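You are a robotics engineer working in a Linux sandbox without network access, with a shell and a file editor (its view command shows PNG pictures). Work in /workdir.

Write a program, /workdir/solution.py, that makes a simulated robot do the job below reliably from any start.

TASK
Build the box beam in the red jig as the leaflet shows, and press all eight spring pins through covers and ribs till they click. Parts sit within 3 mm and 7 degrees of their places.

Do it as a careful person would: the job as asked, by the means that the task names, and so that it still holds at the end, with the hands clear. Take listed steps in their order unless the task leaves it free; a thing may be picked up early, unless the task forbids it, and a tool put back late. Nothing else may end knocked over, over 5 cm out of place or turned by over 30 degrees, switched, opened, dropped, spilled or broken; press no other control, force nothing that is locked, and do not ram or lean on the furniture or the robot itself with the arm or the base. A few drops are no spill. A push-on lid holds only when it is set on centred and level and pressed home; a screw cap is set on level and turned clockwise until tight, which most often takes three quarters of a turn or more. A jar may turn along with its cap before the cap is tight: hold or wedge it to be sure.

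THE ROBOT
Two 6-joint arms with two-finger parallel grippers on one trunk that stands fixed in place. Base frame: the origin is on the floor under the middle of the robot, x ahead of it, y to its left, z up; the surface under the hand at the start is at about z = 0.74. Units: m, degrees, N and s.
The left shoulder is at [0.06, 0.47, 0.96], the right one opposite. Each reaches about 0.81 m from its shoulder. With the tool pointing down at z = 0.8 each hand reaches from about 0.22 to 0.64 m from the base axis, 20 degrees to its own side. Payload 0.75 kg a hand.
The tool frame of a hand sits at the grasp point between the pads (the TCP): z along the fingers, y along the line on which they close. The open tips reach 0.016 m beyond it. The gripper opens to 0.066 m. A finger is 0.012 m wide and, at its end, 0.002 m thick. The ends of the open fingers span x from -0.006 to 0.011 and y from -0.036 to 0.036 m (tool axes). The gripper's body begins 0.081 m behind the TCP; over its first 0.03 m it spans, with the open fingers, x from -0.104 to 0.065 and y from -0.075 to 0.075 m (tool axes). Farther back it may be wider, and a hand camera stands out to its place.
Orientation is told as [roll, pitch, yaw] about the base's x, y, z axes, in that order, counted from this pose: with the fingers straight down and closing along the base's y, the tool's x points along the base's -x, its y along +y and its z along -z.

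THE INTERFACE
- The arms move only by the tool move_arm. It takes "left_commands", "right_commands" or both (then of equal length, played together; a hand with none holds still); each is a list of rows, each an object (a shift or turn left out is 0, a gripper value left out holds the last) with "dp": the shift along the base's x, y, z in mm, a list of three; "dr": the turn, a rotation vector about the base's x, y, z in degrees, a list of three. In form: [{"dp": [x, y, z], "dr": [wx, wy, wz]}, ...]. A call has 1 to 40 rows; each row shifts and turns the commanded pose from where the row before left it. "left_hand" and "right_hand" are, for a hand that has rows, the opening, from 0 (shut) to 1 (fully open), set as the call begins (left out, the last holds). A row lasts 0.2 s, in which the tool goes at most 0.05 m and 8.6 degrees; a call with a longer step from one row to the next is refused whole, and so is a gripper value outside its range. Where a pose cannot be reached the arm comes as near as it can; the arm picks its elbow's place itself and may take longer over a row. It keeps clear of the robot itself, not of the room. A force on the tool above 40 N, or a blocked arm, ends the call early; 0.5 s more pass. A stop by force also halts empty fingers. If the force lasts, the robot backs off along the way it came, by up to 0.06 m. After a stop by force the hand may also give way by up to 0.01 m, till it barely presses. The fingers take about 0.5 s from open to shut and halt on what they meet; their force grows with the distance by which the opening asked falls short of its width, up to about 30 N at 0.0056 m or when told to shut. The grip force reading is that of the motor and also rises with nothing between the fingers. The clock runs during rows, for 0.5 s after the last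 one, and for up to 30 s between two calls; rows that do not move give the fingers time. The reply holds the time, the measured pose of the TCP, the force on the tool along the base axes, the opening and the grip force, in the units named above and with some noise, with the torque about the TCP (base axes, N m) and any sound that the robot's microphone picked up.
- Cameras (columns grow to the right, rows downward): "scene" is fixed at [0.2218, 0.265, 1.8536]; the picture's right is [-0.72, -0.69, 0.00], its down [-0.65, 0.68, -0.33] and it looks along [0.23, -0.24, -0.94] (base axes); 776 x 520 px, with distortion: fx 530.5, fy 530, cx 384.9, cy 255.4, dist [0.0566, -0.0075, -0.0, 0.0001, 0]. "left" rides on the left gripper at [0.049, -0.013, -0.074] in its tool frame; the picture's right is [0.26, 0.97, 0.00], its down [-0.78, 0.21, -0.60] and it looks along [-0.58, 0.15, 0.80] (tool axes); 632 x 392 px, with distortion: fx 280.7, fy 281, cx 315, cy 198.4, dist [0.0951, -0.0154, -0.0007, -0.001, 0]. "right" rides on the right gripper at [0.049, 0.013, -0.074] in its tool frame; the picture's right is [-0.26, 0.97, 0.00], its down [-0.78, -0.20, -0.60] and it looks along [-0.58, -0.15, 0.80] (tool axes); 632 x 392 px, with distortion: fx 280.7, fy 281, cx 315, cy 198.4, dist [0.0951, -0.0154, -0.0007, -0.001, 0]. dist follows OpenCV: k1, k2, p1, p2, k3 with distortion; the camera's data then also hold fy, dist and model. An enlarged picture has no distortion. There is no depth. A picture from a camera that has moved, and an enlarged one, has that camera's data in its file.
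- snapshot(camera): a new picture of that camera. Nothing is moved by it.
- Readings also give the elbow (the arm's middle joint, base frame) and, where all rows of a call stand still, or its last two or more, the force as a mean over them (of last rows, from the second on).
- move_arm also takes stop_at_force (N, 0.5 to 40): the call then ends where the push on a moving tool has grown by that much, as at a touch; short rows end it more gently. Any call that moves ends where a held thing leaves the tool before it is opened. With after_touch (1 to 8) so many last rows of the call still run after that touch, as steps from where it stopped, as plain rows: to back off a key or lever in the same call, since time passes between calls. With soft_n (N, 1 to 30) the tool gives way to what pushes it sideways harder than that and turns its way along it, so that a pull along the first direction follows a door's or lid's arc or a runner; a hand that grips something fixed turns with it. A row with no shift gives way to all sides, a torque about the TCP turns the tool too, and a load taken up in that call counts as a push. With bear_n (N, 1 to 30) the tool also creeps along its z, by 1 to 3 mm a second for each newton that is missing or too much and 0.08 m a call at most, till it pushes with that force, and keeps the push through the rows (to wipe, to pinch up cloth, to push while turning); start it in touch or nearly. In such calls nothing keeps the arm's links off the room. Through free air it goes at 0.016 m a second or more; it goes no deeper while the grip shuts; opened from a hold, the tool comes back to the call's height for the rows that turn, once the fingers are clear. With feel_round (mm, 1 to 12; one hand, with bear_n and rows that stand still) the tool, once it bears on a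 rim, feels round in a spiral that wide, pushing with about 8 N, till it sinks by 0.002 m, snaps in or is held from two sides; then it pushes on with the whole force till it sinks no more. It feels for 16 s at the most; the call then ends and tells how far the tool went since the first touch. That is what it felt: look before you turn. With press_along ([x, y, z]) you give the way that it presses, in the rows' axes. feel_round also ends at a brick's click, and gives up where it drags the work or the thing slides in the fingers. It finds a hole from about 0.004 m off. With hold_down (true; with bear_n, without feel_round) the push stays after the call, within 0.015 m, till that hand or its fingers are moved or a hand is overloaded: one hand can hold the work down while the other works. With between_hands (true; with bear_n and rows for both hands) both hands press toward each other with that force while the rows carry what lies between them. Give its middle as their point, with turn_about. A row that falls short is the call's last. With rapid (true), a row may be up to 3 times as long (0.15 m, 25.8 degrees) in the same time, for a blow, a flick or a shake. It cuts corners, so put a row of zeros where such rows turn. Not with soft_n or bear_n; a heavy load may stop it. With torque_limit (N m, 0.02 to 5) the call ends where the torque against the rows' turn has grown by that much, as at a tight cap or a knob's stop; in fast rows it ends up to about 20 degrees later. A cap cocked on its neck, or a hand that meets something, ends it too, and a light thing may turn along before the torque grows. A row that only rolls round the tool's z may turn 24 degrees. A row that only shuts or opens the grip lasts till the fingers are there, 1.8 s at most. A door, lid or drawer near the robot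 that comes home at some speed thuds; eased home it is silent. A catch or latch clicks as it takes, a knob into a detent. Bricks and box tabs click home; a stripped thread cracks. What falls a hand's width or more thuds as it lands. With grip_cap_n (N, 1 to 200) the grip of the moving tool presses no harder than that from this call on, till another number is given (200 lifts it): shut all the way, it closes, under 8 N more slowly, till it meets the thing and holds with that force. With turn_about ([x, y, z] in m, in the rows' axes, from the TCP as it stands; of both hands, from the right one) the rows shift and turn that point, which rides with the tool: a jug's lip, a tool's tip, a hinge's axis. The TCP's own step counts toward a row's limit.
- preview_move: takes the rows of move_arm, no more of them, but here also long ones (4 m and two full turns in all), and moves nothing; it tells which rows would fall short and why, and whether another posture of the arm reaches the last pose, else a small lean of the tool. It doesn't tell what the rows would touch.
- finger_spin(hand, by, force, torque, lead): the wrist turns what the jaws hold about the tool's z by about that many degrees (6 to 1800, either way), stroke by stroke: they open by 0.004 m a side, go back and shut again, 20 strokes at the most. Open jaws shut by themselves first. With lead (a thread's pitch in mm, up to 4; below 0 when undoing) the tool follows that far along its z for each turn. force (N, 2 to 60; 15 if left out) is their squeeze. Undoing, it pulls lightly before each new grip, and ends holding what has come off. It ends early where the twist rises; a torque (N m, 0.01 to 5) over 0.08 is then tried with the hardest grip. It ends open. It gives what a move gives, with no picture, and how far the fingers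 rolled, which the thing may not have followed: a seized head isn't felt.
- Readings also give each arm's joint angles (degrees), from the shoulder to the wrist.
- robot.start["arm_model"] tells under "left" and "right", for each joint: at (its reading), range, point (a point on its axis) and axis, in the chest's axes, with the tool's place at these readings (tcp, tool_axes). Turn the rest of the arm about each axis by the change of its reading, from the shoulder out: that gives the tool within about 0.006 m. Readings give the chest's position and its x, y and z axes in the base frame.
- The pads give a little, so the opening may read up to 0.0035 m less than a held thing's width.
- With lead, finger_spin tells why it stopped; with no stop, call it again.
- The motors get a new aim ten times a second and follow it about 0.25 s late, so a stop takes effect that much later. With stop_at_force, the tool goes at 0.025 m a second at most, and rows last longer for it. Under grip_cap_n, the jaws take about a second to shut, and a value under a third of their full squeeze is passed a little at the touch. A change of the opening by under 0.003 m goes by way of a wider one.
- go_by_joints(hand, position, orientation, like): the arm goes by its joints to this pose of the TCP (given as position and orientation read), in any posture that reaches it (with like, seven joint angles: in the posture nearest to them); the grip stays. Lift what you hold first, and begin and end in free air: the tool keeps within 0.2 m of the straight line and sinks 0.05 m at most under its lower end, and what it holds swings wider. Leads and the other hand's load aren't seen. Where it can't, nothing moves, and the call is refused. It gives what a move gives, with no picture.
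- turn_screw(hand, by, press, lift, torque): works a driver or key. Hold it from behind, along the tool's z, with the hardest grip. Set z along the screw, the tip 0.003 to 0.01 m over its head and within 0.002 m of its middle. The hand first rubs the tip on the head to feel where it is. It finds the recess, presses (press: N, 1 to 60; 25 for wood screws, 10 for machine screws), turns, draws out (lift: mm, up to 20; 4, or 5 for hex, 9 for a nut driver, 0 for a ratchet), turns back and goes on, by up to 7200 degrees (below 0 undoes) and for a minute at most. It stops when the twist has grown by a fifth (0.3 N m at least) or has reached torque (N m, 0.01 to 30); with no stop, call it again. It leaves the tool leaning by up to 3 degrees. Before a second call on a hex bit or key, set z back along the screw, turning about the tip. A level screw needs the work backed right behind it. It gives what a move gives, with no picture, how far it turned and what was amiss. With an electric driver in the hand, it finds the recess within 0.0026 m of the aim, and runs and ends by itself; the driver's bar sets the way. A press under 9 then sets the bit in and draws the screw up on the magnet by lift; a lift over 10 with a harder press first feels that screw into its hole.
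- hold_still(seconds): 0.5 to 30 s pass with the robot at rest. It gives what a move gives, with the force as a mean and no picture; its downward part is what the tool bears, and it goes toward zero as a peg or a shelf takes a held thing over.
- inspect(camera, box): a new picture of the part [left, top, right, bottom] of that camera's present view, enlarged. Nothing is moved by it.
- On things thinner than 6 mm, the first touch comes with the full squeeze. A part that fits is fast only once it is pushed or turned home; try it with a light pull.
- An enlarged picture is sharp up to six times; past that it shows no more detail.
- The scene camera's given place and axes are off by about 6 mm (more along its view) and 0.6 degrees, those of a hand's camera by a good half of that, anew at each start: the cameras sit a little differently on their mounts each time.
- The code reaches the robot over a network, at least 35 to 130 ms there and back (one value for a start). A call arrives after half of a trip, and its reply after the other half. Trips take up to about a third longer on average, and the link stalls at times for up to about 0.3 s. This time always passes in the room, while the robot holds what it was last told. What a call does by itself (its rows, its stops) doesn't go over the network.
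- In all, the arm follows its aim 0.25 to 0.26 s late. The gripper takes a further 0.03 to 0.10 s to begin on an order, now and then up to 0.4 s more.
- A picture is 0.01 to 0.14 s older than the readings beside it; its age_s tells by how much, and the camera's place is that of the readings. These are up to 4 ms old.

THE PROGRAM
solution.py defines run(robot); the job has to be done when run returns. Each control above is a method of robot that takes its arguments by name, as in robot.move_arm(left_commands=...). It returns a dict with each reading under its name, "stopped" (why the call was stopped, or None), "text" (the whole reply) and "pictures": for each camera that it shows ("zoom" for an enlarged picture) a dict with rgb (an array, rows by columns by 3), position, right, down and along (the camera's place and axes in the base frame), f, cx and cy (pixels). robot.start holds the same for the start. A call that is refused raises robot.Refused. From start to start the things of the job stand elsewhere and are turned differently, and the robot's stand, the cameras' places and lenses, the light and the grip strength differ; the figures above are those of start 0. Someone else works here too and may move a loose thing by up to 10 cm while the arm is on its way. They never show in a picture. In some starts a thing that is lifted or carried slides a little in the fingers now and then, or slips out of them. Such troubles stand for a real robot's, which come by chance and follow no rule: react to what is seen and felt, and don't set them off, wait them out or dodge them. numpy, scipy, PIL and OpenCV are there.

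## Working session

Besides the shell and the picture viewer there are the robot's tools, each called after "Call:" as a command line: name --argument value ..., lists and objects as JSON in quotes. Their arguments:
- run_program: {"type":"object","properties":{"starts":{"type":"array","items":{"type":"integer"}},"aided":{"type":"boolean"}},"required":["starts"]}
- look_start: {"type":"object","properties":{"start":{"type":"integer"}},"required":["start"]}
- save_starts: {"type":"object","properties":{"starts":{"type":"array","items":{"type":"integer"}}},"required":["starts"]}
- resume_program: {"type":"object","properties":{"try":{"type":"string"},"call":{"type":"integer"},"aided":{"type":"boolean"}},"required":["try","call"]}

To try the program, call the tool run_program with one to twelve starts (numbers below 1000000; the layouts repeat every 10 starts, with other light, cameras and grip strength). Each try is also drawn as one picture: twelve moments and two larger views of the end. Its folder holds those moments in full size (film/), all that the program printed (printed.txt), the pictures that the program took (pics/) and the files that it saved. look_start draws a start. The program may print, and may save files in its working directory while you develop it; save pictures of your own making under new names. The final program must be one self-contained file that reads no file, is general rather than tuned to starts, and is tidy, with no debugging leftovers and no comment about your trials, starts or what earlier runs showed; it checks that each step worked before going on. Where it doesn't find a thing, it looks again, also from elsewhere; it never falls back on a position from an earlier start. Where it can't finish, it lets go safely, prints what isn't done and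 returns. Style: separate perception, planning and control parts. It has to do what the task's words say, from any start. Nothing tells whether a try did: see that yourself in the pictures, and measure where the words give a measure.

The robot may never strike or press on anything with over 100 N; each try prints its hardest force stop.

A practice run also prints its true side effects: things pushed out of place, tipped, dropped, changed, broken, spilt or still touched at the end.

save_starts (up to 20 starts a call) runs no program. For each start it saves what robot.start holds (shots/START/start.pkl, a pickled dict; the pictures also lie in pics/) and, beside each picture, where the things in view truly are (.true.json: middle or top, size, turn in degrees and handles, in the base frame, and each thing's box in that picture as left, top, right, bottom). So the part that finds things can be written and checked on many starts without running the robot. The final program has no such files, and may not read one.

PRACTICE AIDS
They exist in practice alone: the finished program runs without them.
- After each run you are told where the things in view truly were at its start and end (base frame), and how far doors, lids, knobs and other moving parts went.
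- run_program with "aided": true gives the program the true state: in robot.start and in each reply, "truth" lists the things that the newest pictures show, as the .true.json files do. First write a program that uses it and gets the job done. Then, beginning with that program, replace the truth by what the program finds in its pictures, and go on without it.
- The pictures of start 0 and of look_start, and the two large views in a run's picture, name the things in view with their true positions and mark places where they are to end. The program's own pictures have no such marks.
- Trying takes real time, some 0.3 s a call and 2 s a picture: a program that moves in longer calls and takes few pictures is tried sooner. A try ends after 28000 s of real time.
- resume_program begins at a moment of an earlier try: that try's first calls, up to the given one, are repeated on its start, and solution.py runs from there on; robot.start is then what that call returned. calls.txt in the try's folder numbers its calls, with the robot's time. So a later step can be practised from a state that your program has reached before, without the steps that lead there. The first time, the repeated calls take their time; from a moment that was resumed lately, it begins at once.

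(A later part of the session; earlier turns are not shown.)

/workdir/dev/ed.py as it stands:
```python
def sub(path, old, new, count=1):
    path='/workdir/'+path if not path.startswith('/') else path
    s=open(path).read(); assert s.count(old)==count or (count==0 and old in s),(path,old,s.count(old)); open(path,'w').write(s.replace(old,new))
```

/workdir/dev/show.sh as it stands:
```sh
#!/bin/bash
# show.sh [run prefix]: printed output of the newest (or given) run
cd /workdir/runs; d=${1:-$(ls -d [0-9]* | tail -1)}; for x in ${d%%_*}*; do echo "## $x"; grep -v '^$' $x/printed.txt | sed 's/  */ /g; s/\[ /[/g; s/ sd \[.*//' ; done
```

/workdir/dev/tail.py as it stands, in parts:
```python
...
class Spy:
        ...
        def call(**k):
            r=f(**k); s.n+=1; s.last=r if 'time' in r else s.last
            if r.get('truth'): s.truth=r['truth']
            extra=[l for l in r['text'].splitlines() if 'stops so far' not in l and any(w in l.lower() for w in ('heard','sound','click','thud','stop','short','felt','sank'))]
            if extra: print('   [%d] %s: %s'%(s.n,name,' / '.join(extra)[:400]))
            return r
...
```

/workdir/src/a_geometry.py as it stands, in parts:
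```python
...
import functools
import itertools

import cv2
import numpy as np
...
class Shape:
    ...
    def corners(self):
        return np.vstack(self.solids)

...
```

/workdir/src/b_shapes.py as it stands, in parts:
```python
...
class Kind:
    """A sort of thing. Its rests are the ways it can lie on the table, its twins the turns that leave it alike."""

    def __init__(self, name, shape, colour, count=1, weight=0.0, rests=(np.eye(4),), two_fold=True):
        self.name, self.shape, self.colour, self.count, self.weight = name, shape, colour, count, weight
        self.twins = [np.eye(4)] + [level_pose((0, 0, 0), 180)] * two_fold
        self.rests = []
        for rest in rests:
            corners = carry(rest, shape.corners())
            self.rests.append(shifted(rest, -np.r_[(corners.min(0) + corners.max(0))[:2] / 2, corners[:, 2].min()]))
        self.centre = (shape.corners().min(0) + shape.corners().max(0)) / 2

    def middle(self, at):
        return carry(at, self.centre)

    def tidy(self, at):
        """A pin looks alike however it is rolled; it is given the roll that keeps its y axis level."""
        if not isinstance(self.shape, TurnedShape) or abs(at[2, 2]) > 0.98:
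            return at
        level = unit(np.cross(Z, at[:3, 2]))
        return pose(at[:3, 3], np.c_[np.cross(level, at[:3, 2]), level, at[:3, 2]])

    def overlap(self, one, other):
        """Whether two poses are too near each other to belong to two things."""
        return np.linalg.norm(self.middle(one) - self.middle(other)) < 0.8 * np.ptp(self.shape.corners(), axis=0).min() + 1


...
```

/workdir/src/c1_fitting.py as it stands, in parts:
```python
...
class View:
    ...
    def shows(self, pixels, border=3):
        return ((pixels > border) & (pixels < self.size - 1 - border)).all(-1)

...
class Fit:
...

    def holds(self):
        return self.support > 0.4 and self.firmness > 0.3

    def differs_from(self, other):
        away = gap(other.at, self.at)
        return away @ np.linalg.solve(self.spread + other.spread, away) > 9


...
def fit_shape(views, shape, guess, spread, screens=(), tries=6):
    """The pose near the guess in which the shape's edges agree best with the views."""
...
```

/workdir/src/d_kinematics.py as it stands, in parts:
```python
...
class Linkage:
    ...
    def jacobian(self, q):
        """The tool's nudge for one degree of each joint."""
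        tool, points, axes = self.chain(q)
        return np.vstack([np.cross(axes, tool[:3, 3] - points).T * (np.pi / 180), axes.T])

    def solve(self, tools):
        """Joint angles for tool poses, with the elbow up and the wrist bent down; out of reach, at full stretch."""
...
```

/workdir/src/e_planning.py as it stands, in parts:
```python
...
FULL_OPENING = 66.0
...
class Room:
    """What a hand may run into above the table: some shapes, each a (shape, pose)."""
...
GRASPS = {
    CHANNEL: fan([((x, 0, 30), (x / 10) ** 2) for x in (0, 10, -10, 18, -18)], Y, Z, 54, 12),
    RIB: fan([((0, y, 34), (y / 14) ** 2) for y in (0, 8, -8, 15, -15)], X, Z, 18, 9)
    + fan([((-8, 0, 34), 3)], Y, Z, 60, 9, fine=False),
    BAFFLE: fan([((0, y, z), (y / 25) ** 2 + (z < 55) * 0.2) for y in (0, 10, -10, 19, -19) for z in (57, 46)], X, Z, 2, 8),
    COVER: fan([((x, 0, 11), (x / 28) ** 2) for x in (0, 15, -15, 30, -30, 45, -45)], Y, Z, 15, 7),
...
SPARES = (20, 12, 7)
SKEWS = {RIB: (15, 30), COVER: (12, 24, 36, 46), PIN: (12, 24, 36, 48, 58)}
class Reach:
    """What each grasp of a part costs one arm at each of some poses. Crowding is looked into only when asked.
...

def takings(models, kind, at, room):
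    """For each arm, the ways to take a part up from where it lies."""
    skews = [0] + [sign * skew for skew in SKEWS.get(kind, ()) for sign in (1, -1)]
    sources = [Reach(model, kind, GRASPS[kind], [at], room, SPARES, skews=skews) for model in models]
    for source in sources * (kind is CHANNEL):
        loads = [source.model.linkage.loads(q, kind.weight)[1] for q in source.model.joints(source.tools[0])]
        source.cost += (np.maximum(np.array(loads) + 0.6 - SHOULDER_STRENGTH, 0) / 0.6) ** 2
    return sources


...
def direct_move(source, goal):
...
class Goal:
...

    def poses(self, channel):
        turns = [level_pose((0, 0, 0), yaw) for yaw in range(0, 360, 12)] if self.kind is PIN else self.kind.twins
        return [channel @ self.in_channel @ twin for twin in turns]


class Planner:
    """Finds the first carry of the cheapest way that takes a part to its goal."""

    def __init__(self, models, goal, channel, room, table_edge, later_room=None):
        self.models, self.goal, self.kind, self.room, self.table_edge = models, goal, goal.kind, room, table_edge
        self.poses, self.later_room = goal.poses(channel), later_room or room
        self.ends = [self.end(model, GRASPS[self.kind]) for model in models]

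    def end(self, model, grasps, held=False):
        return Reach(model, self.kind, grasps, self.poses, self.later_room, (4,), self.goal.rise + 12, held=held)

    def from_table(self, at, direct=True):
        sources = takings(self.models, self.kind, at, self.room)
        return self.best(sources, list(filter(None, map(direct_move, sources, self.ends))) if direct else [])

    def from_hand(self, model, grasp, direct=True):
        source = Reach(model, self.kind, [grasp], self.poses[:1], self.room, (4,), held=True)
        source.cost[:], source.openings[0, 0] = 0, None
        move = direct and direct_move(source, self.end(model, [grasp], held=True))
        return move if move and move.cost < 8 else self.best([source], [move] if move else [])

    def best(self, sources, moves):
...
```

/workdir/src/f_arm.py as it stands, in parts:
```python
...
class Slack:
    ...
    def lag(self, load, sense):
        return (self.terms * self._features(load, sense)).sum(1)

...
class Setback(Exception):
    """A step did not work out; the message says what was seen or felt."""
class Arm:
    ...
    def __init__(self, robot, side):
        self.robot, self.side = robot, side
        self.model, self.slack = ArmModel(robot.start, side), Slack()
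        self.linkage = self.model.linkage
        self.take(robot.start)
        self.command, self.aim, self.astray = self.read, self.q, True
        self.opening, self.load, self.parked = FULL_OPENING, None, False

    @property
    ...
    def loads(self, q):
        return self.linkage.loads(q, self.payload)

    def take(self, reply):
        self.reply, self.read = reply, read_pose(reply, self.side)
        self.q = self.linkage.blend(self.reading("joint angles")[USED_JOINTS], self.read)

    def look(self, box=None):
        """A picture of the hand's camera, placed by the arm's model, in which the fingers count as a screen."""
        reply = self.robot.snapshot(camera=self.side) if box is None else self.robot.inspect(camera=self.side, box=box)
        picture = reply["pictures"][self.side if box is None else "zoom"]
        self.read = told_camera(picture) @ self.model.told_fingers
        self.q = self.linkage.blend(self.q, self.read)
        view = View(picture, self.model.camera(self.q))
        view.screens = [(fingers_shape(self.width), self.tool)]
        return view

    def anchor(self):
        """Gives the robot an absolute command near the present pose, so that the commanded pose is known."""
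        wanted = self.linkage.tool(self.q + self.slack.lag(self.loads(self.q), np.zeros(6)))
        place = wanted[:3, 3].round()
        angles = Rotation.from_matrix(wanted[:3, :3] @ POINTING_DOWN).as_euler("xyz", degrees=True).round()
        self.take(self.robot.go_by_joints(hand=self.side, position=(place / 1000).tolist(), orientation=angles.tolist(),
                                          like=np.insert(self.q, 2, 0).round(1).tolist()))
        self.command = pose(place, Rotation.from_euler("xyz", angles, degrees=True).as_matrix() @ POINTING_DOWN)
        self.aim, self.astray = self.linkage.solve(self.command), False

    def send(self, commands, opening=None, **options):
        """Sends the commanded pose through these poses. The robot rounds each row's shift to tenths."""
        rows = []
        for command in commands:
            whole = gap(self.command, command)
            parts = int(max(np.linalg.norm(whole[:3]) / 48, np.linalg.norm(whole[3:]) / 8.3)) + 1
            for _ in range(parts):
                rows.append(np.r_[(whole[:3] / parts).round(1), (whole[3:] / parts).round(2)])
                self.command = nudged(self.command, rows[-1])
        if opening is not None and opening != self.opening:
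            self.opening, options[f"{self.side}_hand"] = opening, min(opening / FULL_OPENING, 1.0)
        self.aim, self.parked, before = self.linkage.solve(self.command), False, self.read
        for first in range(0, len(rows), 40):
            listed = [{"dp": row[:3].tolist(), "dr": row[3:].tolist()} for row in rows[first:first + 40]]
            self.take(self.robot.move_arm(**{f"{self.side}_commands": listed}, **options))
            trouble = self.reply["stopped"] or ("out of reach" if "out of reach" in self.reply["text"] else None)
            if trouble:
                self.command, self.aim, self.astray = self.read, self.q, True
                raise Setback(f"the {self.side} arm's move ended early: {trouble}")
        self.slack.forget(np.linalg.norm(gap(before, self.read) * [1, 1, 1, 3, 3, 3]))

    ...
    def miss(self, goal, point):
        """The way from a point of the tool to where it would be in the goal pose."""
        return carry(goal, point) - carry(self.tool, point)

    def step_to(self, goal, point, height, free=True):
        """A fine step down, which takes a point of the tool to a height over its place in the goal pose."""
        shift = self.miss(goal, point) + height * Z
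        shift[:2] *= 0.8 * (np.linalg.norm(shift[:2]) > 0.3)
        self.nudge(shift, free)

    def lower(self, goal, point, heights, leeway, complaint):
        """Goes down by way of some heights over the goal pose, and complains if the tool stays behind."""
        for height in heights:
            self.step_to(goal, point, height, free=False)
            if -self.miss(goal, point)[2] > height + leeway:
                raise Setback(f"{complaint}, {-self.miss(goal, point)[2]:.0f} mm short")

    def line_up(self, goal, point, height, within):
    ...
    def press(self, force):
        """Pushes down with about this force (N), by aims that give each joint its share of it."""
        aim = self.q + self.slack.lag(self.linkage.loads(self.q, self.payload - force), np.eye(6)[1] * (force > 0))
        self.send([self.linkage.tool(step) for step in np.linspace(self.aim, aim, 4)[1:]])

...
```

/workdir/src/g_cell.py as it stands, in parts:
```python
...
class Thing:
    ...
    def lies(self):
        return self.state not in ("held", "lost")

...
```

View /workdir/start0/pics/000_scene.png

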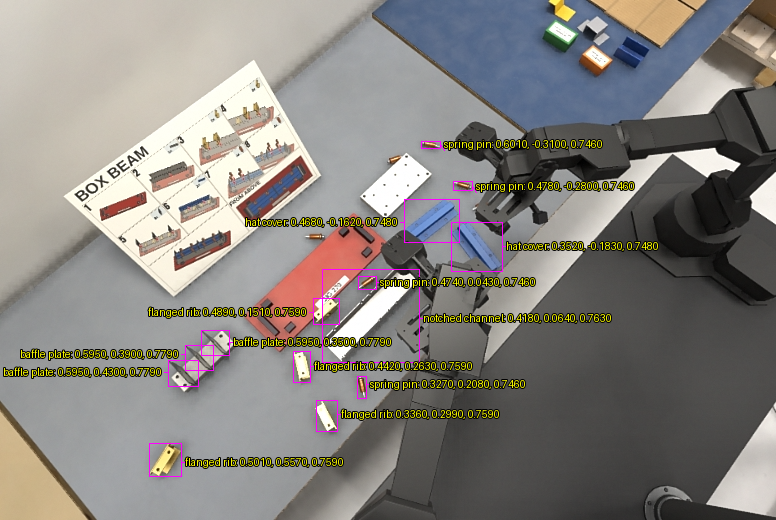

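```bash
cd /workdir && cat dev/t3.py && cat dev/ed.py && cat dev/ck.py && cat /tmp/q.py; sed -n 1,60p dev/vis.py
```

```text
def pins(spy,arm):
    arm.look(); print('   truth',[(t['centre'],t['tilt'],t['foot_top_z']) for t in spy.truth if 'pin' in t['name'] and 0.78<t['centre'][2]<0.85])
def run(robot):
    SPY[0]=spy=Spy(robot)
    try:
        job,k0=resumed(robot); QUIET[0]=False
        b=job.bench
        for k in (10,11,12):
            before=b.of(PIN,'set')
            assert job.fill(GOALS[k]); checkpoint(job,k+1)
            th=[t for t in b.of(PIN,'set') if t not in before][0]
            arm=[a for a in b.arms if not a.parked][0]; pins(spy,arm)
            th.at=shifted(job.channel()@GOALS[k].in_channel,-5.8*Z)
            try: job.hands.press_home(th,th.at)
            except Setback as e: print(e); job.recover()
            arm=[a for a in b.arms if not a.parked][0]; pins(spy,arm)
    except Exception: traceback.print_exc(file=sys.stdout)
    finally: print('\n'*3000)
def sub(path, old, new, count=1):
    path='/workdir/'+path if not path.startswith('/') else path
    s=open(path).read(); assert s.count(old)==count or (count==0 and old in s),(path,old,s.count(old)); open(path,'w').write(s.replace(old,new))
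from vis import *
exec(open('/workdir/dev/tail.py').read())
SPY[0]=object()
def ck(path): return U(open('/workdir/runs/'+path,'rb')).load()[0]
def fits(run):
    f=open('/workdir/runs/%s/fits.pkl'%run,'rb'); out=[]
    while True:
        try: n,who,name,png,fo,mid,cam,scr,shape,guess,spread,screens,at=U(f).load()
        except EOFError: return out
        v=View(dict(f=fo,cx=mid[0],cy=mid[1],rgb=cv2.imdecode(png,1)),cam); v.screens=scr
        out.append(dict(n=n,who=who,name=name,view=v,shape=shape,guess=guess,spread=spread,screens=screens,at=at))
import sys; sys.path.insert(0,'/workdir/dev')
from offline import *
def desc(m,at,ap=True):
    t=at@(m.approach if ap else m.grasp.tool)
    return '%s t%.0f%s o%s w%.0f sk%.0f'%(m.side[0],angle_between(t[:3,2],-Z),'H' if t[2,0]>0 else 'L',m.opening,m.grasp.width,np.linalg.norm(gap(m.approach,m.grasp.tool)[3:]))
GOALS=[Goal(CHANNEL,np.eye(4),13)]+[Goal(RIB,level_pose((x,0,2),yaw),44) for x,yaw in((33,0),(95,180),(-33,180),(-95,0))]
GOALS+=[Goal(BAFFLE,pose((x,0,2)),44) for x in (128,0,-128)]+[Goal(COVER,pose((x,0,40)),28) for x in(64,-64)]
GOALS+=[Goal(PIN,pose((s*x,y,35)),7) for s in(1,-1) for x in (94,34) for y in(-16.5,16.5)]
for k in map(int,sys.argv[1:]):
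    b=quick(k); C=b.of(JIG)[0].at@pose((0,0,10)); models=[a.model for a in b.arms]
    print('layout',k,'jig',C[:3,3])
    for g in GOALS:
        t0=time.time(); s=''
        for step in range(4):
            opts=[]
            for th in b.of(g.kind,'loose'):
                m=Planner(models,g,C,b.room(th),b.table_edge).from_table(th.at)
                if m: opts.append((m.rank(),id(th),th,m))
            if not opts: s+=' NONE'; break
            _,_,th,m=min(opts)
            s+=' | (%.0f,%.0f) %.1f %s -> '%(*th.kind.middle(th.at)[:2],m.cost,desc(m,th.at))
            if m.taker:
                s+='hand %s -> '%desc(m.taker,m.destination)
                th.state='held'
                m=Planner(models,g,C,b.room(th),b.table_edge).from_hand(models[m.taker.side=='right'],m.taker.grasp)
            th.at=m.destination; s+='%s %s'%('goal' if m.final else '(%.0f,%.0f)'%tuple(th.kind.middle(th.at)[:2]),desc(m,th.at,False).split()[1])
            if m.final: th.state='set'; break
        print('%.1fs'%(time.time()-t0),g.kind.name,s)
import sys,pickle,time,glob
sys.path[:0]=['/workdir/dev']
exec(''.join(open(p).read() for p in sorted(glob.glob('/workdir/src/*.py'))))
from mont import montage
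np.set_printoptions(precision=2,suppress=True,linewidth=170)
def overlay(view,items,scale=1,img=None):
    im=cv2.resize(view.rgb[:,:,::-1],None,fx=scale,fy=scale,interpolation=cv2.INTER_CUBIC).copy() if img is None else img
    for shape,at,*rest in items:
        t=Trace(view,shape,at,rest[0] if rest else (),count=2000)
        if not len(t.points): continue
        px,n,_=t.linearise(at); off,st=t.match(px,n,1.5)
        for p,o,s in zip(px,off,st):
            c=(0,255,0) if s>0.3 and abs(o)<1.3 else (0,0,255)
            q=((p+0.5)*scale-0.5).round().astype(int); im[q[1],q[0]]=c
            if scale>1: im[q[1]:q[1]+2,q[0]:q[0]+2]=c
    return im
def load(run,zoom=True):
    L=pickle.load(open(f'/workdir/runs/{run}/log.pkl','rb'))
    return [l for l in L if l[0]=='pic' and (not zoom or 'dist' not in l[3])]
```

```bash
cd /workdir && dev/show.sh 035 | grep -v 'glide\|recognise' | cut -c1-200 | head -90; dev/show.sh 029 | grep -v 'glide\|recognise\|hold\|seen_place' | cut -c1-160 | head -70
```

```text
## 035_start1
PICK pin [325. -114. 746.] by left t34L o32 w12 sk0 cost 0.4 final True
 [349] step h4 [0.8 -1.5 5.1] rot 0.7
 [350] step h0 [0.4 -0.2 -0.3] rot 0.6
 [351] grip 0 -> 12.6 force 32.8
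 [353] hold #1 0.40/0.35 0.47/0.43 0.49/0.46 d [0.7 -1.7 -1.1 0.6 -0.0 1.0]
BUILD IN pin [94. -16.5 35. ] by left t52H bend 61
 [356] hold #0 0.55/0.51 0.59/0.57 d [0.0 -0.1 0.1 -0.1 0.4 0.0]
 [356] seen_place 0.71/0.59 n101 d [-0.2 0.3 0.7 -0.1 -0.1 -0.0]
 [358] step h15 [-0.2 0.6 14.0] rot 0.6
 [359] step h11 [-0.6 -0.2 10.3] rot 0.6
 [360] hold #0 0.49/0.46 0.51/0.47 0.48/0.46 d [-0.0 -0.0 -0.1 -0.0 0.2 0.0]
 [360] seen_place 0.71/0.68 n93 d [0.1 0.5 0.2 -0.1 -0.1 0.0]
 [361] step h8 [-0.7 -0.6 8.5] rot 0.8
 [362] step h4 [0.7 -1.3 6.6] rot 0.8
 [363] step h0 [2.9 -2.4 6.5] rot 0.6
the pin doesn't find its hole, 6 mm short
 [365] hold #0 0.54/0.50 0.58/0.56 d [-0.2 -0.1 -0.1 -0.1 0.4 0.0]
BUILD IN pin [94. -16.5 35. ] by left t53H bend 61
 [367] hold #0 0.54/0.51 0.59/0.58 d [-0.1 -0.0 -0.1 -0.0 0.2 0.0]
 [367] seen_place 0.70/0.64 n100 d [-0.3 0.2 0.8 -0.1 -0.0 -0.1]
 [369] step h15 [-0.4 0.8 14.3] rot 0.3
 [370] step h11 [-0.0 0.3 10.0] rot 0.5
 [371] hold #0 0.49/0.46 0.52/0.47 0.46/0.38 d [-0.0 0.0 -0.1 0.0 0.1 0.0]
 [371] seen_place 0.69/0.66 n98 d [0.2 0.3 0.2 -0.1 -0.0 0.0]
 [372] step h8 [0.1 -0.9 8.0] rot 0.6
 [373] step h4 [0.9 -1.5 6.2] rot 0.3
 [374] step h0 [2.4 -2.1 6.0] rot 0.8
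the pin doesn't find its hole, 6 mm short
 [376] hold #0 0.52/0.51 0.57/0.56 d [-0.2 -0.0 -0.1 -0.1 0.4 0.0]
BUILD IN pin [94. -16.5 35. ] by left t54H bend 62
 [378] hold #0 0.53/0.52 0.58/0.57 d [-0.2 -0.0 -0.1 -0.0 0.4 0.0]
 [378] seen_place 0.67/0.64 n103 d [-0.2 0.2 0.8 -0.0 -0.0 -0.1]
 [380] step h15 [0.5 -1.1 15.1] rot 0.2
 [381] step h11 [0.2 -0.7 11.5] rot 0.7
 [382] hold #0 0.49/0.44 0.50/0.44 0.44/0.37 d [-0.0 0.0 -0.1 0.0 0.1 0.0]
 [382] seen_place 0.62/0.54 n98 d [-0.1 0.1 0.2 -0.0 -0.1 0.0]
 [383] step h8 [0.5 2.1 7.3] rot 0.1
 [384] step h4 [1.2 1.0 4.5] rot 0.2
 [385] step h0 [1.7 0.5 2.8] rot 0.2
 [386] grip 32 -> 32.7 force 0.1
 [388] seen_place 0.72/0.67 n177 d [-0.3 0.1 0.3 -0.0 -0.0 0.0]
 [388] check_set 0.52/0.49 n62 d [0.2 0.0 -0.0 -0.2 0.3 0.0]
=== checkpoint call 388 (goal 11) t=802 cpu=5
 truth []
 [392] seen_place 0.66/0.54 n311 d [1.1 -0.1 0.9 0.1 0.1 0.1]
 [394] step h14 [-1.1 -0.1 12.5] rot 0.5
 [395] step h10 [-0.4 -0.1 9.7] rot 0.6
 [396] step h5 [1.8 -0.4 6.6] rot 0.2
 [397] step h2 [0.5 0.8 1.7] rot 0.2
 [398] grip 0 -> 12.8 force 33.1
 press 3 [0.26 0.76 1.44] [-3.4 3. 4.2] 12.8
 press 6 [0.21 0.87 0.63] [-6.6 3.7 5. ] 12.8
 press 10 [-0.23 1.93 -1.73] [-1.8 1.6 6.8] 12.8
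 [402] move_arm: heard: snap
 press 14 [-1.23 3.8 -7.3 ] [-2.9 1.5 11.6] 12.8
 [404] grip 21 -> 21.5 force 0.1
 truth []
PICK pin [451. -203. 746.] by right t39L o32 w12 sk0 cost 0.8 final True
 [413] step h4 [0.1 -1.2 3.0] rot 0.5
 [414] step h0 [-0.1 0.3 -0.6] rot 0.5
 [415] grip 0 -> 12.6 force 33.4
 [417] hold #0 0.43/0.41 0.49/0.47 0.50/0.47 d [0.3 -0.0 -0.2 0.1 0.4 0.1]
BUILD IN pin [94. 16.5 35. ] by right t47H bend 38
 [420] hold #2 0.46/0.41 0.53/0.50 0.52/0.48 d [11.5 8.7 -5.2 9.5 -13.8 -0.8]
 [420] seen_place 0.54/0.51 n183 d [0.8 -0.1 2.6 0.0 0.0 -0.1]
SET DOWN [290. 175. 745.] t57L
 [423] hold #2 0.38/0.33 0.44/0.37 0.49/0.46 d [0.5 -4.9 13.0 17.3 6.2 1.3]
 [425] step h3 [-0.0 0.7 3.2] rot 0.1
 [426] step h-1 [-0.3 0.6 0.7] rot 0.7
 [427] grip 32 -> 32.7 force 0.1
PICK pin [296. 155. 746.] by left t40H o32 w12 sk0 cost 0.0 final True
 [435] step h4 [-0.0 0.4 3.3] rot 0.4
 [436] step h0 [-0.0 0.3 -0.4] rot 0.4
 [437] grip 0 -> 12.5 force 33.8
 [439] hold #0 0.50/0.41 0.57/0.45 0.60/0.43 d [0.3 1.1 0.3 0.0 -0.0 -0.7]
BUILD IN pin [94. 16.5 35. ] by left t48L bend 78
 [442] hold #0 0.54/0.50 0.59/0.54 d [0.2 0.3 -0.4 0.4 -0.2 0.0]
 [442] seen_place 0.55/0.32 n212 d [-0.8 -0.8 1.2 -0.3 -0.0 0.0]
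 [444] step h15 [-0.7 0.5 14.3] rot 0.6
 [445] step h11 [-0.5 0.2 11.3] rot 0.8
 [446] hold #0 0.59/0.54 0.60/0.54 d [0.1 0.2 -0.1 0.3 -0.1 -0.0]
 [446] seen_place 0.54/0.33 n292 d [0.0 -0.3 0.9 -0.4 -0.2 0.1]
 [447] step h8 [0.3 -0.3 8.3] rot 1.1
 [448] step h4 [1.2 -0.6 5.1] rot 0.7
 [449] step h0 [1.4 -0.5 1.7] rot 0.7
 [450] grip 32 -> 31.6 force 0.0
 [452] seen_place 0.51/0.31 n136 d [0.0 -0.9 0.7 -0.1 -0.0 0.0]
 [452] check_set 0.54/0.45 n97 d [0.6 0.0 1.1 0.3 0.5 0.0]
=== checkpoint call 452 (goal 12) t=959 cpu=12
## 029_start1
=== checkpoint call 49 (goal 0) t=136 cpu=9
PICK channel [411. 82. 763.] by left t37H o66.0 w54 sk0 cost 0.4 final True
 [54] step h4.0 off [0.19 0.31 4.35] rot [-0.1 0. -0.3] F [-5.6 4.4 5.1]
 [55] step h0.0 off [0.57 1.37 -1.01] rot [-0.4 -0.6 0.1] F [2.6 -0.6 3.8]
 [56] grip 0 -> 53.8 force 33.3
BUILD IN channel [0. 0. 0.] by left t38H bend 48
 [62] step h20.0 off [0.61 -0.07 21.88] rot [0.3 0.5 -0.3] F [-15. 11.5 -1.3]
 [63] step h16.0 off [0.67 0.01 16.53] rot [0.2 0.2 0.1] F [1.2 -0.2 0. ]
 [65] step h8.0 off [0.07 -0.86 8.28] rot [0.4 0.7 0.1] F [-13.5 11.1 0. ]
 [66] step h0.0 off [0.67 -0.71 0.71] rot [0.1 0.3 -0.1] F [0.7 -0.8 -0.1]
 [67] grip 66.0 -> 65.5 force 0.1
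 [69] check_set CHANNEL sup 0.77/0.59 n 622 d [0.05 0.23 -0.64 -0.17 -0.07 -0.14]
=== checkpoint call 69 (goal 1) t=177 cpu=10
PICK rib [388. 312. 759.] by left t32L o38 w18 sk0 cost 0.0 final True
 [74] step h4.0 off [-0.78 0.22 3.69] rot [-0.1 0. 0. ] F [0.9 0.2 3.4]
 [75] step h0.0 off [-1.63 0.23 -0.02] rot [0. 0.4 0. ] F [-8. 2.9 4.2]
 [76] grip 0 -> 16.8 force 33.0
BUILD IN rib [33. 0. 2.] by left t32L bend 51
 [83] step h51.0 off [0.19 1.08 50.06] rot [0.5 0.3 0.2] F [-9.6 12.7 1.6]
 [84] step h47.0 off [-0.8 0.08 47.15] rot [0.5 0.5 0.4] F [-9. 11.7 1.4]
 [86] step h36.0 off [-0.34 0.39 33.93] rot [0.5 0.6 0.3] F [-9.2 12.7 1.4]
 [87] step h19.0 off [0.47 -0.35 19.82] rot [0.2 0.3 0.6] F [0.2 -1. 2.4]
 [88] step h8.0 off [0.4 0.62 6.22] rot [0.4 0.3 0.7] F [-0.8 1.4 2.7]
 [89] step h0.0 off [0.36 0.84 -0.58] rot [0.7 0.4 0.6] F [-10.1 14. 1.9]
 [90] grip 38 -> 37.6 force 0.0
 [92] check_set RIB sup 0.57/0.49 n 124 d [-0.54 0.62 -0.16 0.46 -0.2 0.03]
=== checkpoint call 92 (goal 2) t=222 cpu=13
PICK rib [664. 262. 759.] by left t25L o38 w18 sk0 cost 0.7 final True
 [96] step h4.0 off [-0.88 -0.26 3.95] rot [0.4 0.5 0.2] F [-16.6 7.2 2.7]
 [97] step h0.0 off [0.15 -0.86 0.25] rot [0.4 0.5 0.2] F [-17.6 6.5 3.5]
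 [98] grip 0 -> 16.8 force 32.9
BUILD IN rib [95. 0. 2.] by left t24L bend 59
 [104] step h51.0 off [-0.07 0.55 51.26] rot [0.3 0.2 0.2] F [-10.1 10.8 0.8]
 [105] step h47.0 off [0.39 0.03 47.46] rot [0.4 0.3 0.3] F [-9.5 10.1 1.6]
 [107] step h36.0 off [0.88 -0.76 36.54] rot [-0. 0.1 0.3] F [1.4 -0.9 4.2]
 [108] step h19.0 off [0.49 -0.26 17.82] rot [0.1 0. 0.6] F [2.3 -1.5 4. ]
 [109] step h8.0 off [0.12 0.68 8. ] rot [0.1 -0.2 0.6] F [1.6 -0.8 3.5]
 [110] step h0.0 off [-0.13 0.92 -0.28] rot [0.4 0.1 0.6] F [-9.2 9.8 2.8]
 [111] grip 38 -> 37.7 force 0.1
 [113] check_set RIB sup 0.61/0.58 n 152 d [-0.2 0.02 -0.43 -0.21 -0.19 0.44]
=== checkpoint call 113 (goal 3) t=254 cpu=14
PICK rib [639. 183. 759.] by left t25L o66.0 w60 sk0 cost 1.6 final False
 [117] step h4.0 off [0.33 -0.14 4.33] rot [0.4 0.3 -0.2] F [-15.6 8.3 3. ]
 [118] step h0.0 off [0.34 0.1 0.17] rot [0.3 0.1 -0.2] F [-1.3 -0.4 4. ]
 [119] grip 0 -> 58.9 force 33.2
SET DOWN [305. 66. 740.] t24L
 [125] step h3.0 off [-0.2 -0.95 3.3 ] rot [0. 0. -0.5] F [0.4 -1.6 3.6]
 [126] step h-1.0 off [0.54 0.28 -0.49] rot [0.1 0. -0.5] F [-0.4 -2.4 3.8]
 [127] grip 66.0 -> 66.1 force 0.1
PICK rib [306. 66. 759.] by right t32L o38 w18 sk0 cost 0.1 final True
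 [135] step h4.0 off [0.19 -0.06 4.37] rot [-0.3 0.1 0.2] F [-6.8 -10.2 3.7]
 [136] step h0.0 off [0.45 -0.32 0.67] rot [-0.5 0.2 0.3] F [-7.1 -9.4 3. ]
 [137] grip 0 -> 17.1 force 32.8
BUILD IN rib [-33. 0. 2.] by right t32L bend 46
 [143] step h51.0 off [0.74 -0.59 51.5 ] rot [-0.4 0.2 -0.2] F [-10.5 -14.1 0.2]
 [144] step h47.0 off [0.78 0.7 48.37] rot [-0.1 0.1 -0.2] F [2.8 4.5 2.8]
 [146] step h51.0 off [0.02 0.45 52.56] rot [-0.3 0.2 0.2] F [-10.9 -13.5 0.5]
 [147] step h47.0 off [-0.36 0.86 48.31] rot [0.1 0.1 0.3] F [1.2 1.3 3.1]
 [149] step h36.0 off [0.72 0.08 36.04] rot [-0.1 -0.5 0.5] F [1.1 2.8 3.3]
 [150] step h19.0 off [0.58 -0.62 19.49] rot [-0.1 -0.6 0.3] F [1.9 1.2 4.4]
 [151] step h8.0 off [0.37 0.82 9.22] rot [0.2 -0.7 0.3] F [2.7 1.6 4.4]
 [152] step h0.0 off [0.31 1.13 0.35] rot [0.3 -0.8 0.7] F [1.9 3.7 4. ]
 [153] grip 38 -> 37.7 force 0.0
 [155] check_set RIB sup 0.58/0.55 n 127 d [-0.58 0.52 0.15 0.18 -0.14 0.38]
=== checkpoint call 155 (goal 4) t=340 cpu=18
PICK rib [611. 100. 759.] by left t32H o66.0 w60 sk0 cost 1.5 final False
 [162] step h4.0 off [-0.98 0.01 2.48] rot [0.1 0.2 0.2] F [-12.4 11.4 4. ]
 [163] step h0.0 off [-0.7 -0.17 -0.33] rot [0.2 0.3 0.1] F [-11.4 9.7 4.2]
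 [164] grip 0 -> 59.3 force 33.0
```

```bash
cd /workdir && grep -h "heard\|left the tool" runs/*/printed.txt | sort | uniq -c | sort -rn | head -20; sed -n 395,404p runs/035_start1/calls.txt | cut -c1-250; grep -h "grip 0" runs/029_start1/printed.txt runs/031_start1/printed.txt | tail -8; dev/show.sh 029_start8 | sed -n '/029_start8/,$p' | grep -v 'recognise' | cut -c1-170 | head -30; dev/show.sh 031 | grep -v 'glide\|recognise\|seen_place' | cut -c1-170 | tail -32
```

```text
      1 the right arm's move ended early: stopped in row 12 (right hand): the held thing left the tool; the commanded pose is now the measured one
      1    [465] move_arm: heard: snap
      1    [424] move_arm: heard: thud
      1    [402] move_arm: heard: snap
      1    [308] move_arm: heard: thud / stopped in row 12 (right hand): the held thing left the tool; the commanded pose is now the measured one
      1    [123] move_arm: heard: thud / stops so far: 4, the hardest at 40 N
   [209] grip 0 -> 0.9 force 33.3
   [230] grip 0 -> 0.8 force 32.9
   [251] grip 0 -> 1.0 force 33.1
   [262] grip 0 -> 0.8 force 32.9
   [251] grip 0 -> 1.3 force 33.2
   [262] grip 0 -> 1.2 force 33.0
   [305] grip 0 -> 15.8 force 32.7
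   [330] grip 0 -> 15.6 force 33.4
## 029_start8
=== checkpoint call 45 (goal 0) t=141 cpu=9
PICK channel [387. -1. 762.] by left t42H o66.0 w54 sk0 cost 4.7 final True
 [49] glide off [-1.7 0.5 -0.7 0. 0.2 -0.4]
 [50] step h4.0 off [0.74 1.88 3.84] rot [0.1 0.2 -0.4] F [-8.8 8.3 4.9]
 [51] step h0.0 off [1.85 0.23 2. ] rot [-0.3 -0.2 -0.3] F [-2.8 3.2 3.8]
 [52] grip 0 -> 53.8 force 29.7
 [53] glide off [-1. -0.9 -2.1 0.2 0.1 0.1]
 [54] check_hold CHANNEL sup 0.67/0.54 n 340 d [-0.52 -0.88 0.22 0.19 0.15 0.2 ]
 [54] check_hold CHANNEL sup 0.67/0.56 n 340 d [-0.61 -1.01 0.18 0.22 0.2 0.19]
BUILD IN channel [0. 0. 0.] by left t42H bend 35
 [56] check_hold CHANNEL sup 0.75/0.66 n 340 d [0.01 -0.08 -0.02 0.06 -0. 0.01]
 [56] check_hold CHANNEL sup 0.75/0.67 n 340 d [0.01 -0.09 -0.03 0.07 -0. 0.01]
 [56] seen_place beam sup 0.80/0.59 n 50 d [-0.19 -0.05 -0.07 0. 0. -0.03]
 [57] glide off [-1.6 -0.1 -2.1 0.1 0. 0. ]
 [58] step h20.0 off [-1.47 0.55 19. ] rot [0.2 0.5 0. ] F [-21.8 11.6 -0.9]
 [59] step h16.0 off [0.07 0.16 16.83] rot [0.1 0.5 0.1] F [-20.6 11.9 -1.3]
 [60] check_hold CHANNEL sup 0.75/0.66 n 340 d [0. -0.06 -0.01 -0.07 -0. 0.03]
 [60] check_hold CHANNEL sup 0.75/0.66 n 340 d [0. -0.06 -0.01 -0.07 -0. 0.04]
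 [60] seen_place beam sup 0.77/0.61 n 40 d [-0.36 0.09 0.12 0.01 0.01 -0.04]
 [61] step h8.0 off [0.27 -1.95 8.48] rot [0.2 0.5 -0.1] F [-21.8 12.9 2. ]
 [62] step h0.0 off [0.08 -3. 8.26] rot [-1. 0.5 -0.3] F [0.6 3.7 8.8]
the channel is held up, 8 mm short
 [63] glide off [8.1 -4.5 -2.7 -0. 0.3 -0. ]
 [64] check_hold CHANNEL sup 0.76/0.66 n 337 d [0.22 0.55 -0.15 0.88 -0.29 0.2 ]
 [64] check_hold CHANNEL sup 0.75/0.66 n 337 d [0.25 0.63 -0.18 0.98 -0.33 0.19]
BUILD IN channel [0. 0. 0.] by left t43H bend 35
 [65] move_arm: stopped in row 19 (left hand): the force on the tool passed its limit at 40 N (the readings are from after the stop); the commanded pose is now the measur
the left arm's move ended early: stopped in row 19 (left hand): the force on the tool passed its limit at 40 N (the readings are from after the stop); the commanded pose 
 [68] check_hold CHANNEL sup 0.73/0.64 n 337 d [0.17 0.07 -0.05 0.16 -0.28 -0.04]
 [436] check_hold COVER sup 0.27/0.12 n 387 d [0.2 0.11 -0.15 -0.34 -0.38 -0.73]
 [436] check_hold COVER sup 0.21/0.09 n 382 d [0.69 10.5 -0.12 -1.54 0.58 -2.24]
 [436] check_hold COVER sup 0.16/0.11 n 315 d [-2.02 27.84 2.95 16.22 -0.57 5.42]
the cover is not seen in the fingers
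 [438] check_hold COVER sup 0.49/0.43 n 387 d [-0.05 0.06 0.04 0.12 -0.06 0.05]
 [438] check_hold COVER sup 0.50/0.43 n 391 d [-0.06 0.03 0.06 0.11 -0.07 0.05]
 [438] check_hold COVER sup 0.49/0.43 n 390 d [-0.02 -0.02 0.01 -0.01 -0.01 -0.02]
BUILD IN cover [64. 0. 40.] by right t45L bend 31
 [440] check_hold COVER sup 0.50/0.43 n 386 d [0.03 0.07 -0.05 0.03 -0.05 0. ]
 [440] check_hold COVER sup 0.50/0.43 n 385 d [0.04 0.07 -0.07 0.02 -0.06 -0. ]
 [440] check_hold COVER sup 0.50/0.43 n 386 d [0.04 0.08 -0.07 0.02 -0.06 -0. ]
 [442] step h45.0 off [-0.36 -0.4 45.16] rot [-0.4 0.4 -0.1] F [-14.8 -10.2 1.3]
 [443] step h41.0 off [0.43 -1.04 41.09] rot [-0.5 0.4 0.1] F [-12. -9. 1.8]
 [444] check_hold COVER sup 0.47/0.41 n 387 d [-0. -0.15 0. -0.2 0.15 -0.07]
 [444] check_hold COVER sup 0.47/0.41 n 389 d [0. -0.18 0.01 -0.22 0.18 -0.1 ]
 [444] check_hold COVER sup 0.47/0.41 n 387 d [0. -0.15 -0. -0.21 0.17 -0.07]
 [445] step h34.0 off [0.28 -0.59 33.52] rot [-0.8 0.8 0.1] F [-11.4 -11.3 3.2]
 [446] step h28.0 off [0.46 0.66 29.6 ] rot [-0.2 0.2 0.3] F [1.3 1.4 2.5]
 [447] step h26.0 off [0.35 1.48 27.12] rot [-0.6 0.6 0.3] F [6.6 4.9 -2.8]
 [448] step h18.0 off [-0.43 -0.44 17.4 ] rot [-0.2 0.3 0.7] F [0.7 0.4 2.8]
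 [450] check_hold COVER sup 0.25/0.13 n 388 d [0.17 0.13 -0.19 -0.34 -0.15 -0.36]
 [450] check_hold COVER sup 0.20/0.09 n 385 d [0.49 10.1 0. -1.58 0.71 -2.14]
 [450] check_hold COVER sup 0.17/0.10 n 302 d [-3.04 29.21 7.59 21.36 0.78 6.45]
the cover is not seen in the fingers
 [452] check_hold COVER sup 0.49/0.42 n 386 d [-0.01 0.1 -0.03 0.11 -0.06 0.1 ]
 [452] check_hold COVER sup 0.50/0.43 n 387 d [-0.02 0.08 -0.04 0.09 -0.09 0.09]
 [452] check_hold COVER sup 0.49/0.42 n 389 d [0.01 0.05 -0.05 0.02 -0.04 0.05]
Traceback (most recent call last):
 File "solution.py", line 2156, in run
 assert job.fill(GOALS[k]); checkpoint(job,k+1)
 ~~~~~~~~^^^^^^^^^^
AssertionErrorsed: can't read runs/035_start1/calls.txt: No such file or directory
```

```bash
cd /workdir && cp -r src /tmp/src_before_rewrite && python3 - <<'EOF'
import sys; sys.path.insert(0,'/workdir/dev')
from ed import sub
# ---- geometry / perception
sub('src/a_geometry.py','import itertools\n','import itertools\nimport re\n')
sub('src/b_shapes.py','''        self.centre = (shape.corners().min(0) + shape.corners().max(0)) / 2
''','''        self.centre = (shape.corners().min(0) + shape.corners().max(0)) / 2
        self.clarity = 0.33 if isinstance(shape, TurnedShape) else 0.4
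''')
sub('src/b_shapes.py','''    """A sort of thing. Its rests are the ways it can lie on the table, its twins the turns that leave it alike."""
''','''    """A sort of thing. Its rests are the ways it can lie on the table, its twins the turns that leave it alike.

    Its clarity is the least share of its edges that a picture of it shows.
    """
''')
sub('src/c1_fitting.py','''    def holds(self):
        return self.support > 0.4 and self.firmness > 0.3
''','''    def shows(self, kind):
        return self.support > kind.clarity and self.firmness > 0.72 * kind.clarity
''')
open('/workdir/src/c1_fitting.py','a').write('''

def likeliest_fit(views, kind, guess, spreads, screens=()):
    """Fits with ever wider doubts. A wider fit counts only if the views bear it out clearly better."""
    fits = []
    for spread in spreads:
        fits.append(fit_shape(views, kind.shape, guess, spread, screens))
        top = max(fits, key=lambda fit: fit.merit)
        if len(fits) > 1 and top.merit > 0.5:
            break
    return next(fit for fit in fits if fit.merit > top.merit - (0.09 if fit.shows(kind) and not fit.differs_from(top) else 0.04))
''')
# ---- planning
sub('src/e_planning.py','''def takings(models, kind, at, room):
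    """For each arm, the ways to take a part up from where it lies."""
    skews = [0] + [sign * skew for skew in SKEWS.get(kind, ()) for sign in (1, -1)]
    sources = [Reach(model, kind, GRASPS[kind], [at], room, SPARES, skews=skews) for model in models]
''','''def takings(models, kind, at, room, failures=0):
    """For each arm, the ways to take a part up from where it lies. Each failure brings other ways to the fore."""
    skews = [0] + [sign * skew for skew in SKEWS.get(kind, ()) for sign in (1, -1)]
    sources = [Reach(model, kind, GRASPS[kind], [at], room, SPARES, skews=skews) for model in models]
    for source in sources * (failures > 1):
        source.cost += 3 * np.random.default_rng(failures).random(len(source.grasps))
''')
sub('src/e_planning.py','''    def from_table(self, at, direct=True):
        sources = takings(self.models, self.kind, at, self.room)
        return self.best(sources, list(filter(None, map(direct_move, sources, self.ends))) if direct else [])

    def from_hand(self, model, grasp, direct=True):
        source = Reach(model, self.kind, [grasp], self.poses[:1], self.room, (4,), held=True)
        source.cost[:], source.openings[0, 0] = 0, None
        move = direct and direct_move(source, self.end(model, [grasp], held=True))
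        return move if move and move.cost < 8 else self.best([source], [move] if move else [])
''','''    def from_table(self, at, failures):
        sources = takings(self.models, self.kind, at, self.room, failures)
        return self.best(sources, list(filter(None, map(direct_move, sources, self.ends))) if self.due else [])

    def from_hand(self, model, grasp):
        source = Reach(model, self.kind, [grasp], self.poses[:1], self.room, (4,), held=True)
        source.cost[:], source.openings[0, 0] = 0, None
        move = self.due and direct_move(source, self.end(model, [grasp], held=True))
        return move if move and move.cost < 8 else self.best([source], [move] if move else [])
''')
sub('src/e_planning.py','''    """Finds the first carry of the cheapest way that takes a part to its goal."""

    def __init__(self, models, goal, channel, room, table_edge, later_room=None):
        self.models, self.goal, self.kind, self.room, self.table_edge = models, goal, goal.kind, room, table_edge
        self.poses, self.later_room = goal.poses(channel), later_room or room
''','''    """Finds the first carry of the cheapest way that takes a part to its goal.

    If other goals come first, the part is laid ready for the time when their parts are in the room too.
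    """

    def __init__(self, models, goal, earlier_goals, channel, shapes, table_edge):
        self.models, self.goal, self.kind, self.table_edge = models, goal, goal.kind, table_edge
        self.room, self.later_room = Room(shapes), Room(shapes + [other.filled(channel) for other in earlier_goals])
        self.poses, self.due = goal.poses(channel), not earlier_goals
''')
sub('src/e_planning.py','''    def poses(self, channel):
''','''    def filled(self, channel):
        return self.kind.shape, channel @ self.in_channel

    def poses(self, channel):
''')
# ---- arm
sub('src/f_arm.py','''        self.opening, self.load, self.parked = FULL_OPENING, None, False
''','''        self.opening, self.load, self.parked, self.sounds = FULL_OPENING, None, False, []
''')
sub('src/f_arm.py','''    def take(self, reply):
''','''    def call(self, control, **arguments):
        """Calls one of the robot's controls, and notes what was heard."""
        try:
            reply = getattr(self.robot, control)(**arguments)
        except self.robot.Refused as refusal:
            self.command, self.aim, self.astray = self.read, self.q, True
            raise Setback(f"{control} was refused: {refusal}") from refusal
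        self.sounds += re.findall(r"\\w+", " ".join(re.findall(r"heard:(.*)", reply["text"])))
        return reply

    def take(self, reply):
''')
sub('src/f_arm.py','''self.robot.snapshot(camera=self.side) if box is None else self.robot.inspect(camera=self.side, box=box)''',
 '''self.call("snapshot", camera=self.side) if box is None else self.call("inspect", camera=self.side, box=box)''')
sub('src/f_arm.py','''        self.take(self.robot.go_by_joints(hand=self.side, position=(place / 1000).tolist(), orientation=angles.tolist(),
                                          like=np.insert(self.q, 2, 0).round(1).tolist()))
''','''        self.take(self.call("go_by_joints", hand=self.side, position=(place / 1000).tolist(), orientation=angles.tolist(),
                            like=np.insert(self.q, 2, 0).round(1).tolist()))
''')
sub('src/f_arm.py','''self.robot.move_arm(**{f"{self.side}_commands": listed}, **options)''','''self.call("move_arm", **{f"{self.side}_commands": listed}, **options)''')
sub('src/f_arm.py','''        aim = self.q + self.slack.lag(self.linkage.loads(self.q, self.payload - force), np.eye(6)[1] * (force > 0))
''','''        sinking = np.linalg.solve(self.linkage.jacobian(self.q), np.r_[-Z, 0, 0, 0])
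        sense = np.clip(sinking / 0.04, -1, 1) * (force > 0)
        aim = self.q + self.slack.lag(self.linkage.loads(self.q, self.payload - force), sense)
''')
sub('src/f_arm.py','''    def step_to(self, goal, point, height, free=True):
''','''    def height(self, goal, point):
        return -self.miss(goal, point)[2]

    def step_to(self, goal, point, height, free=True):
''')
sub('src/f_arm.py','''            if -self.miss(goal, point)[2] > height + leeway:
                raise Setback(f"{complaint}, {-self.miss(goal, point)[2]:.0f} mm short")
''','''            if self.height(goal, point) > height + leeway:
                raise Setback(f"{complaint}, {self.height(goal, point):.0f} mm short")
''')
EOF
grep -n "holds()" src/*.py; sed -n 1,12p runs/032_start1/calls.txt | cut -c1-200
```

```text
src/g_cell.py:61:        if fit.holds():
src/g_cell.py:63:        return fit.holds()
src/g_cell.py:72:        return fit.at if fit.holds() else place
src/h_skills.py:51:            if best is None or fit.merit > best.merit + (0.04 if fit.differs_from(best) or not best.holds() else 0.09):
src/h_skills.py:55:        if not best.holds():
src/h_skills.py:138:        if fit.holds():
1 0.8 s go_by_joints
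2 9.4 s move_arm
3 10.1 s move_arm
4 10.9 s go_by_joints
5 19.5 s move_arm
6 20.4 s move_arm
7 20.5 s inspect
8 20.6 s inspect
9 20.6 s inspect
10 20.7 s inspect
11 20.8 s inspect
12 20.8 s inspect
```

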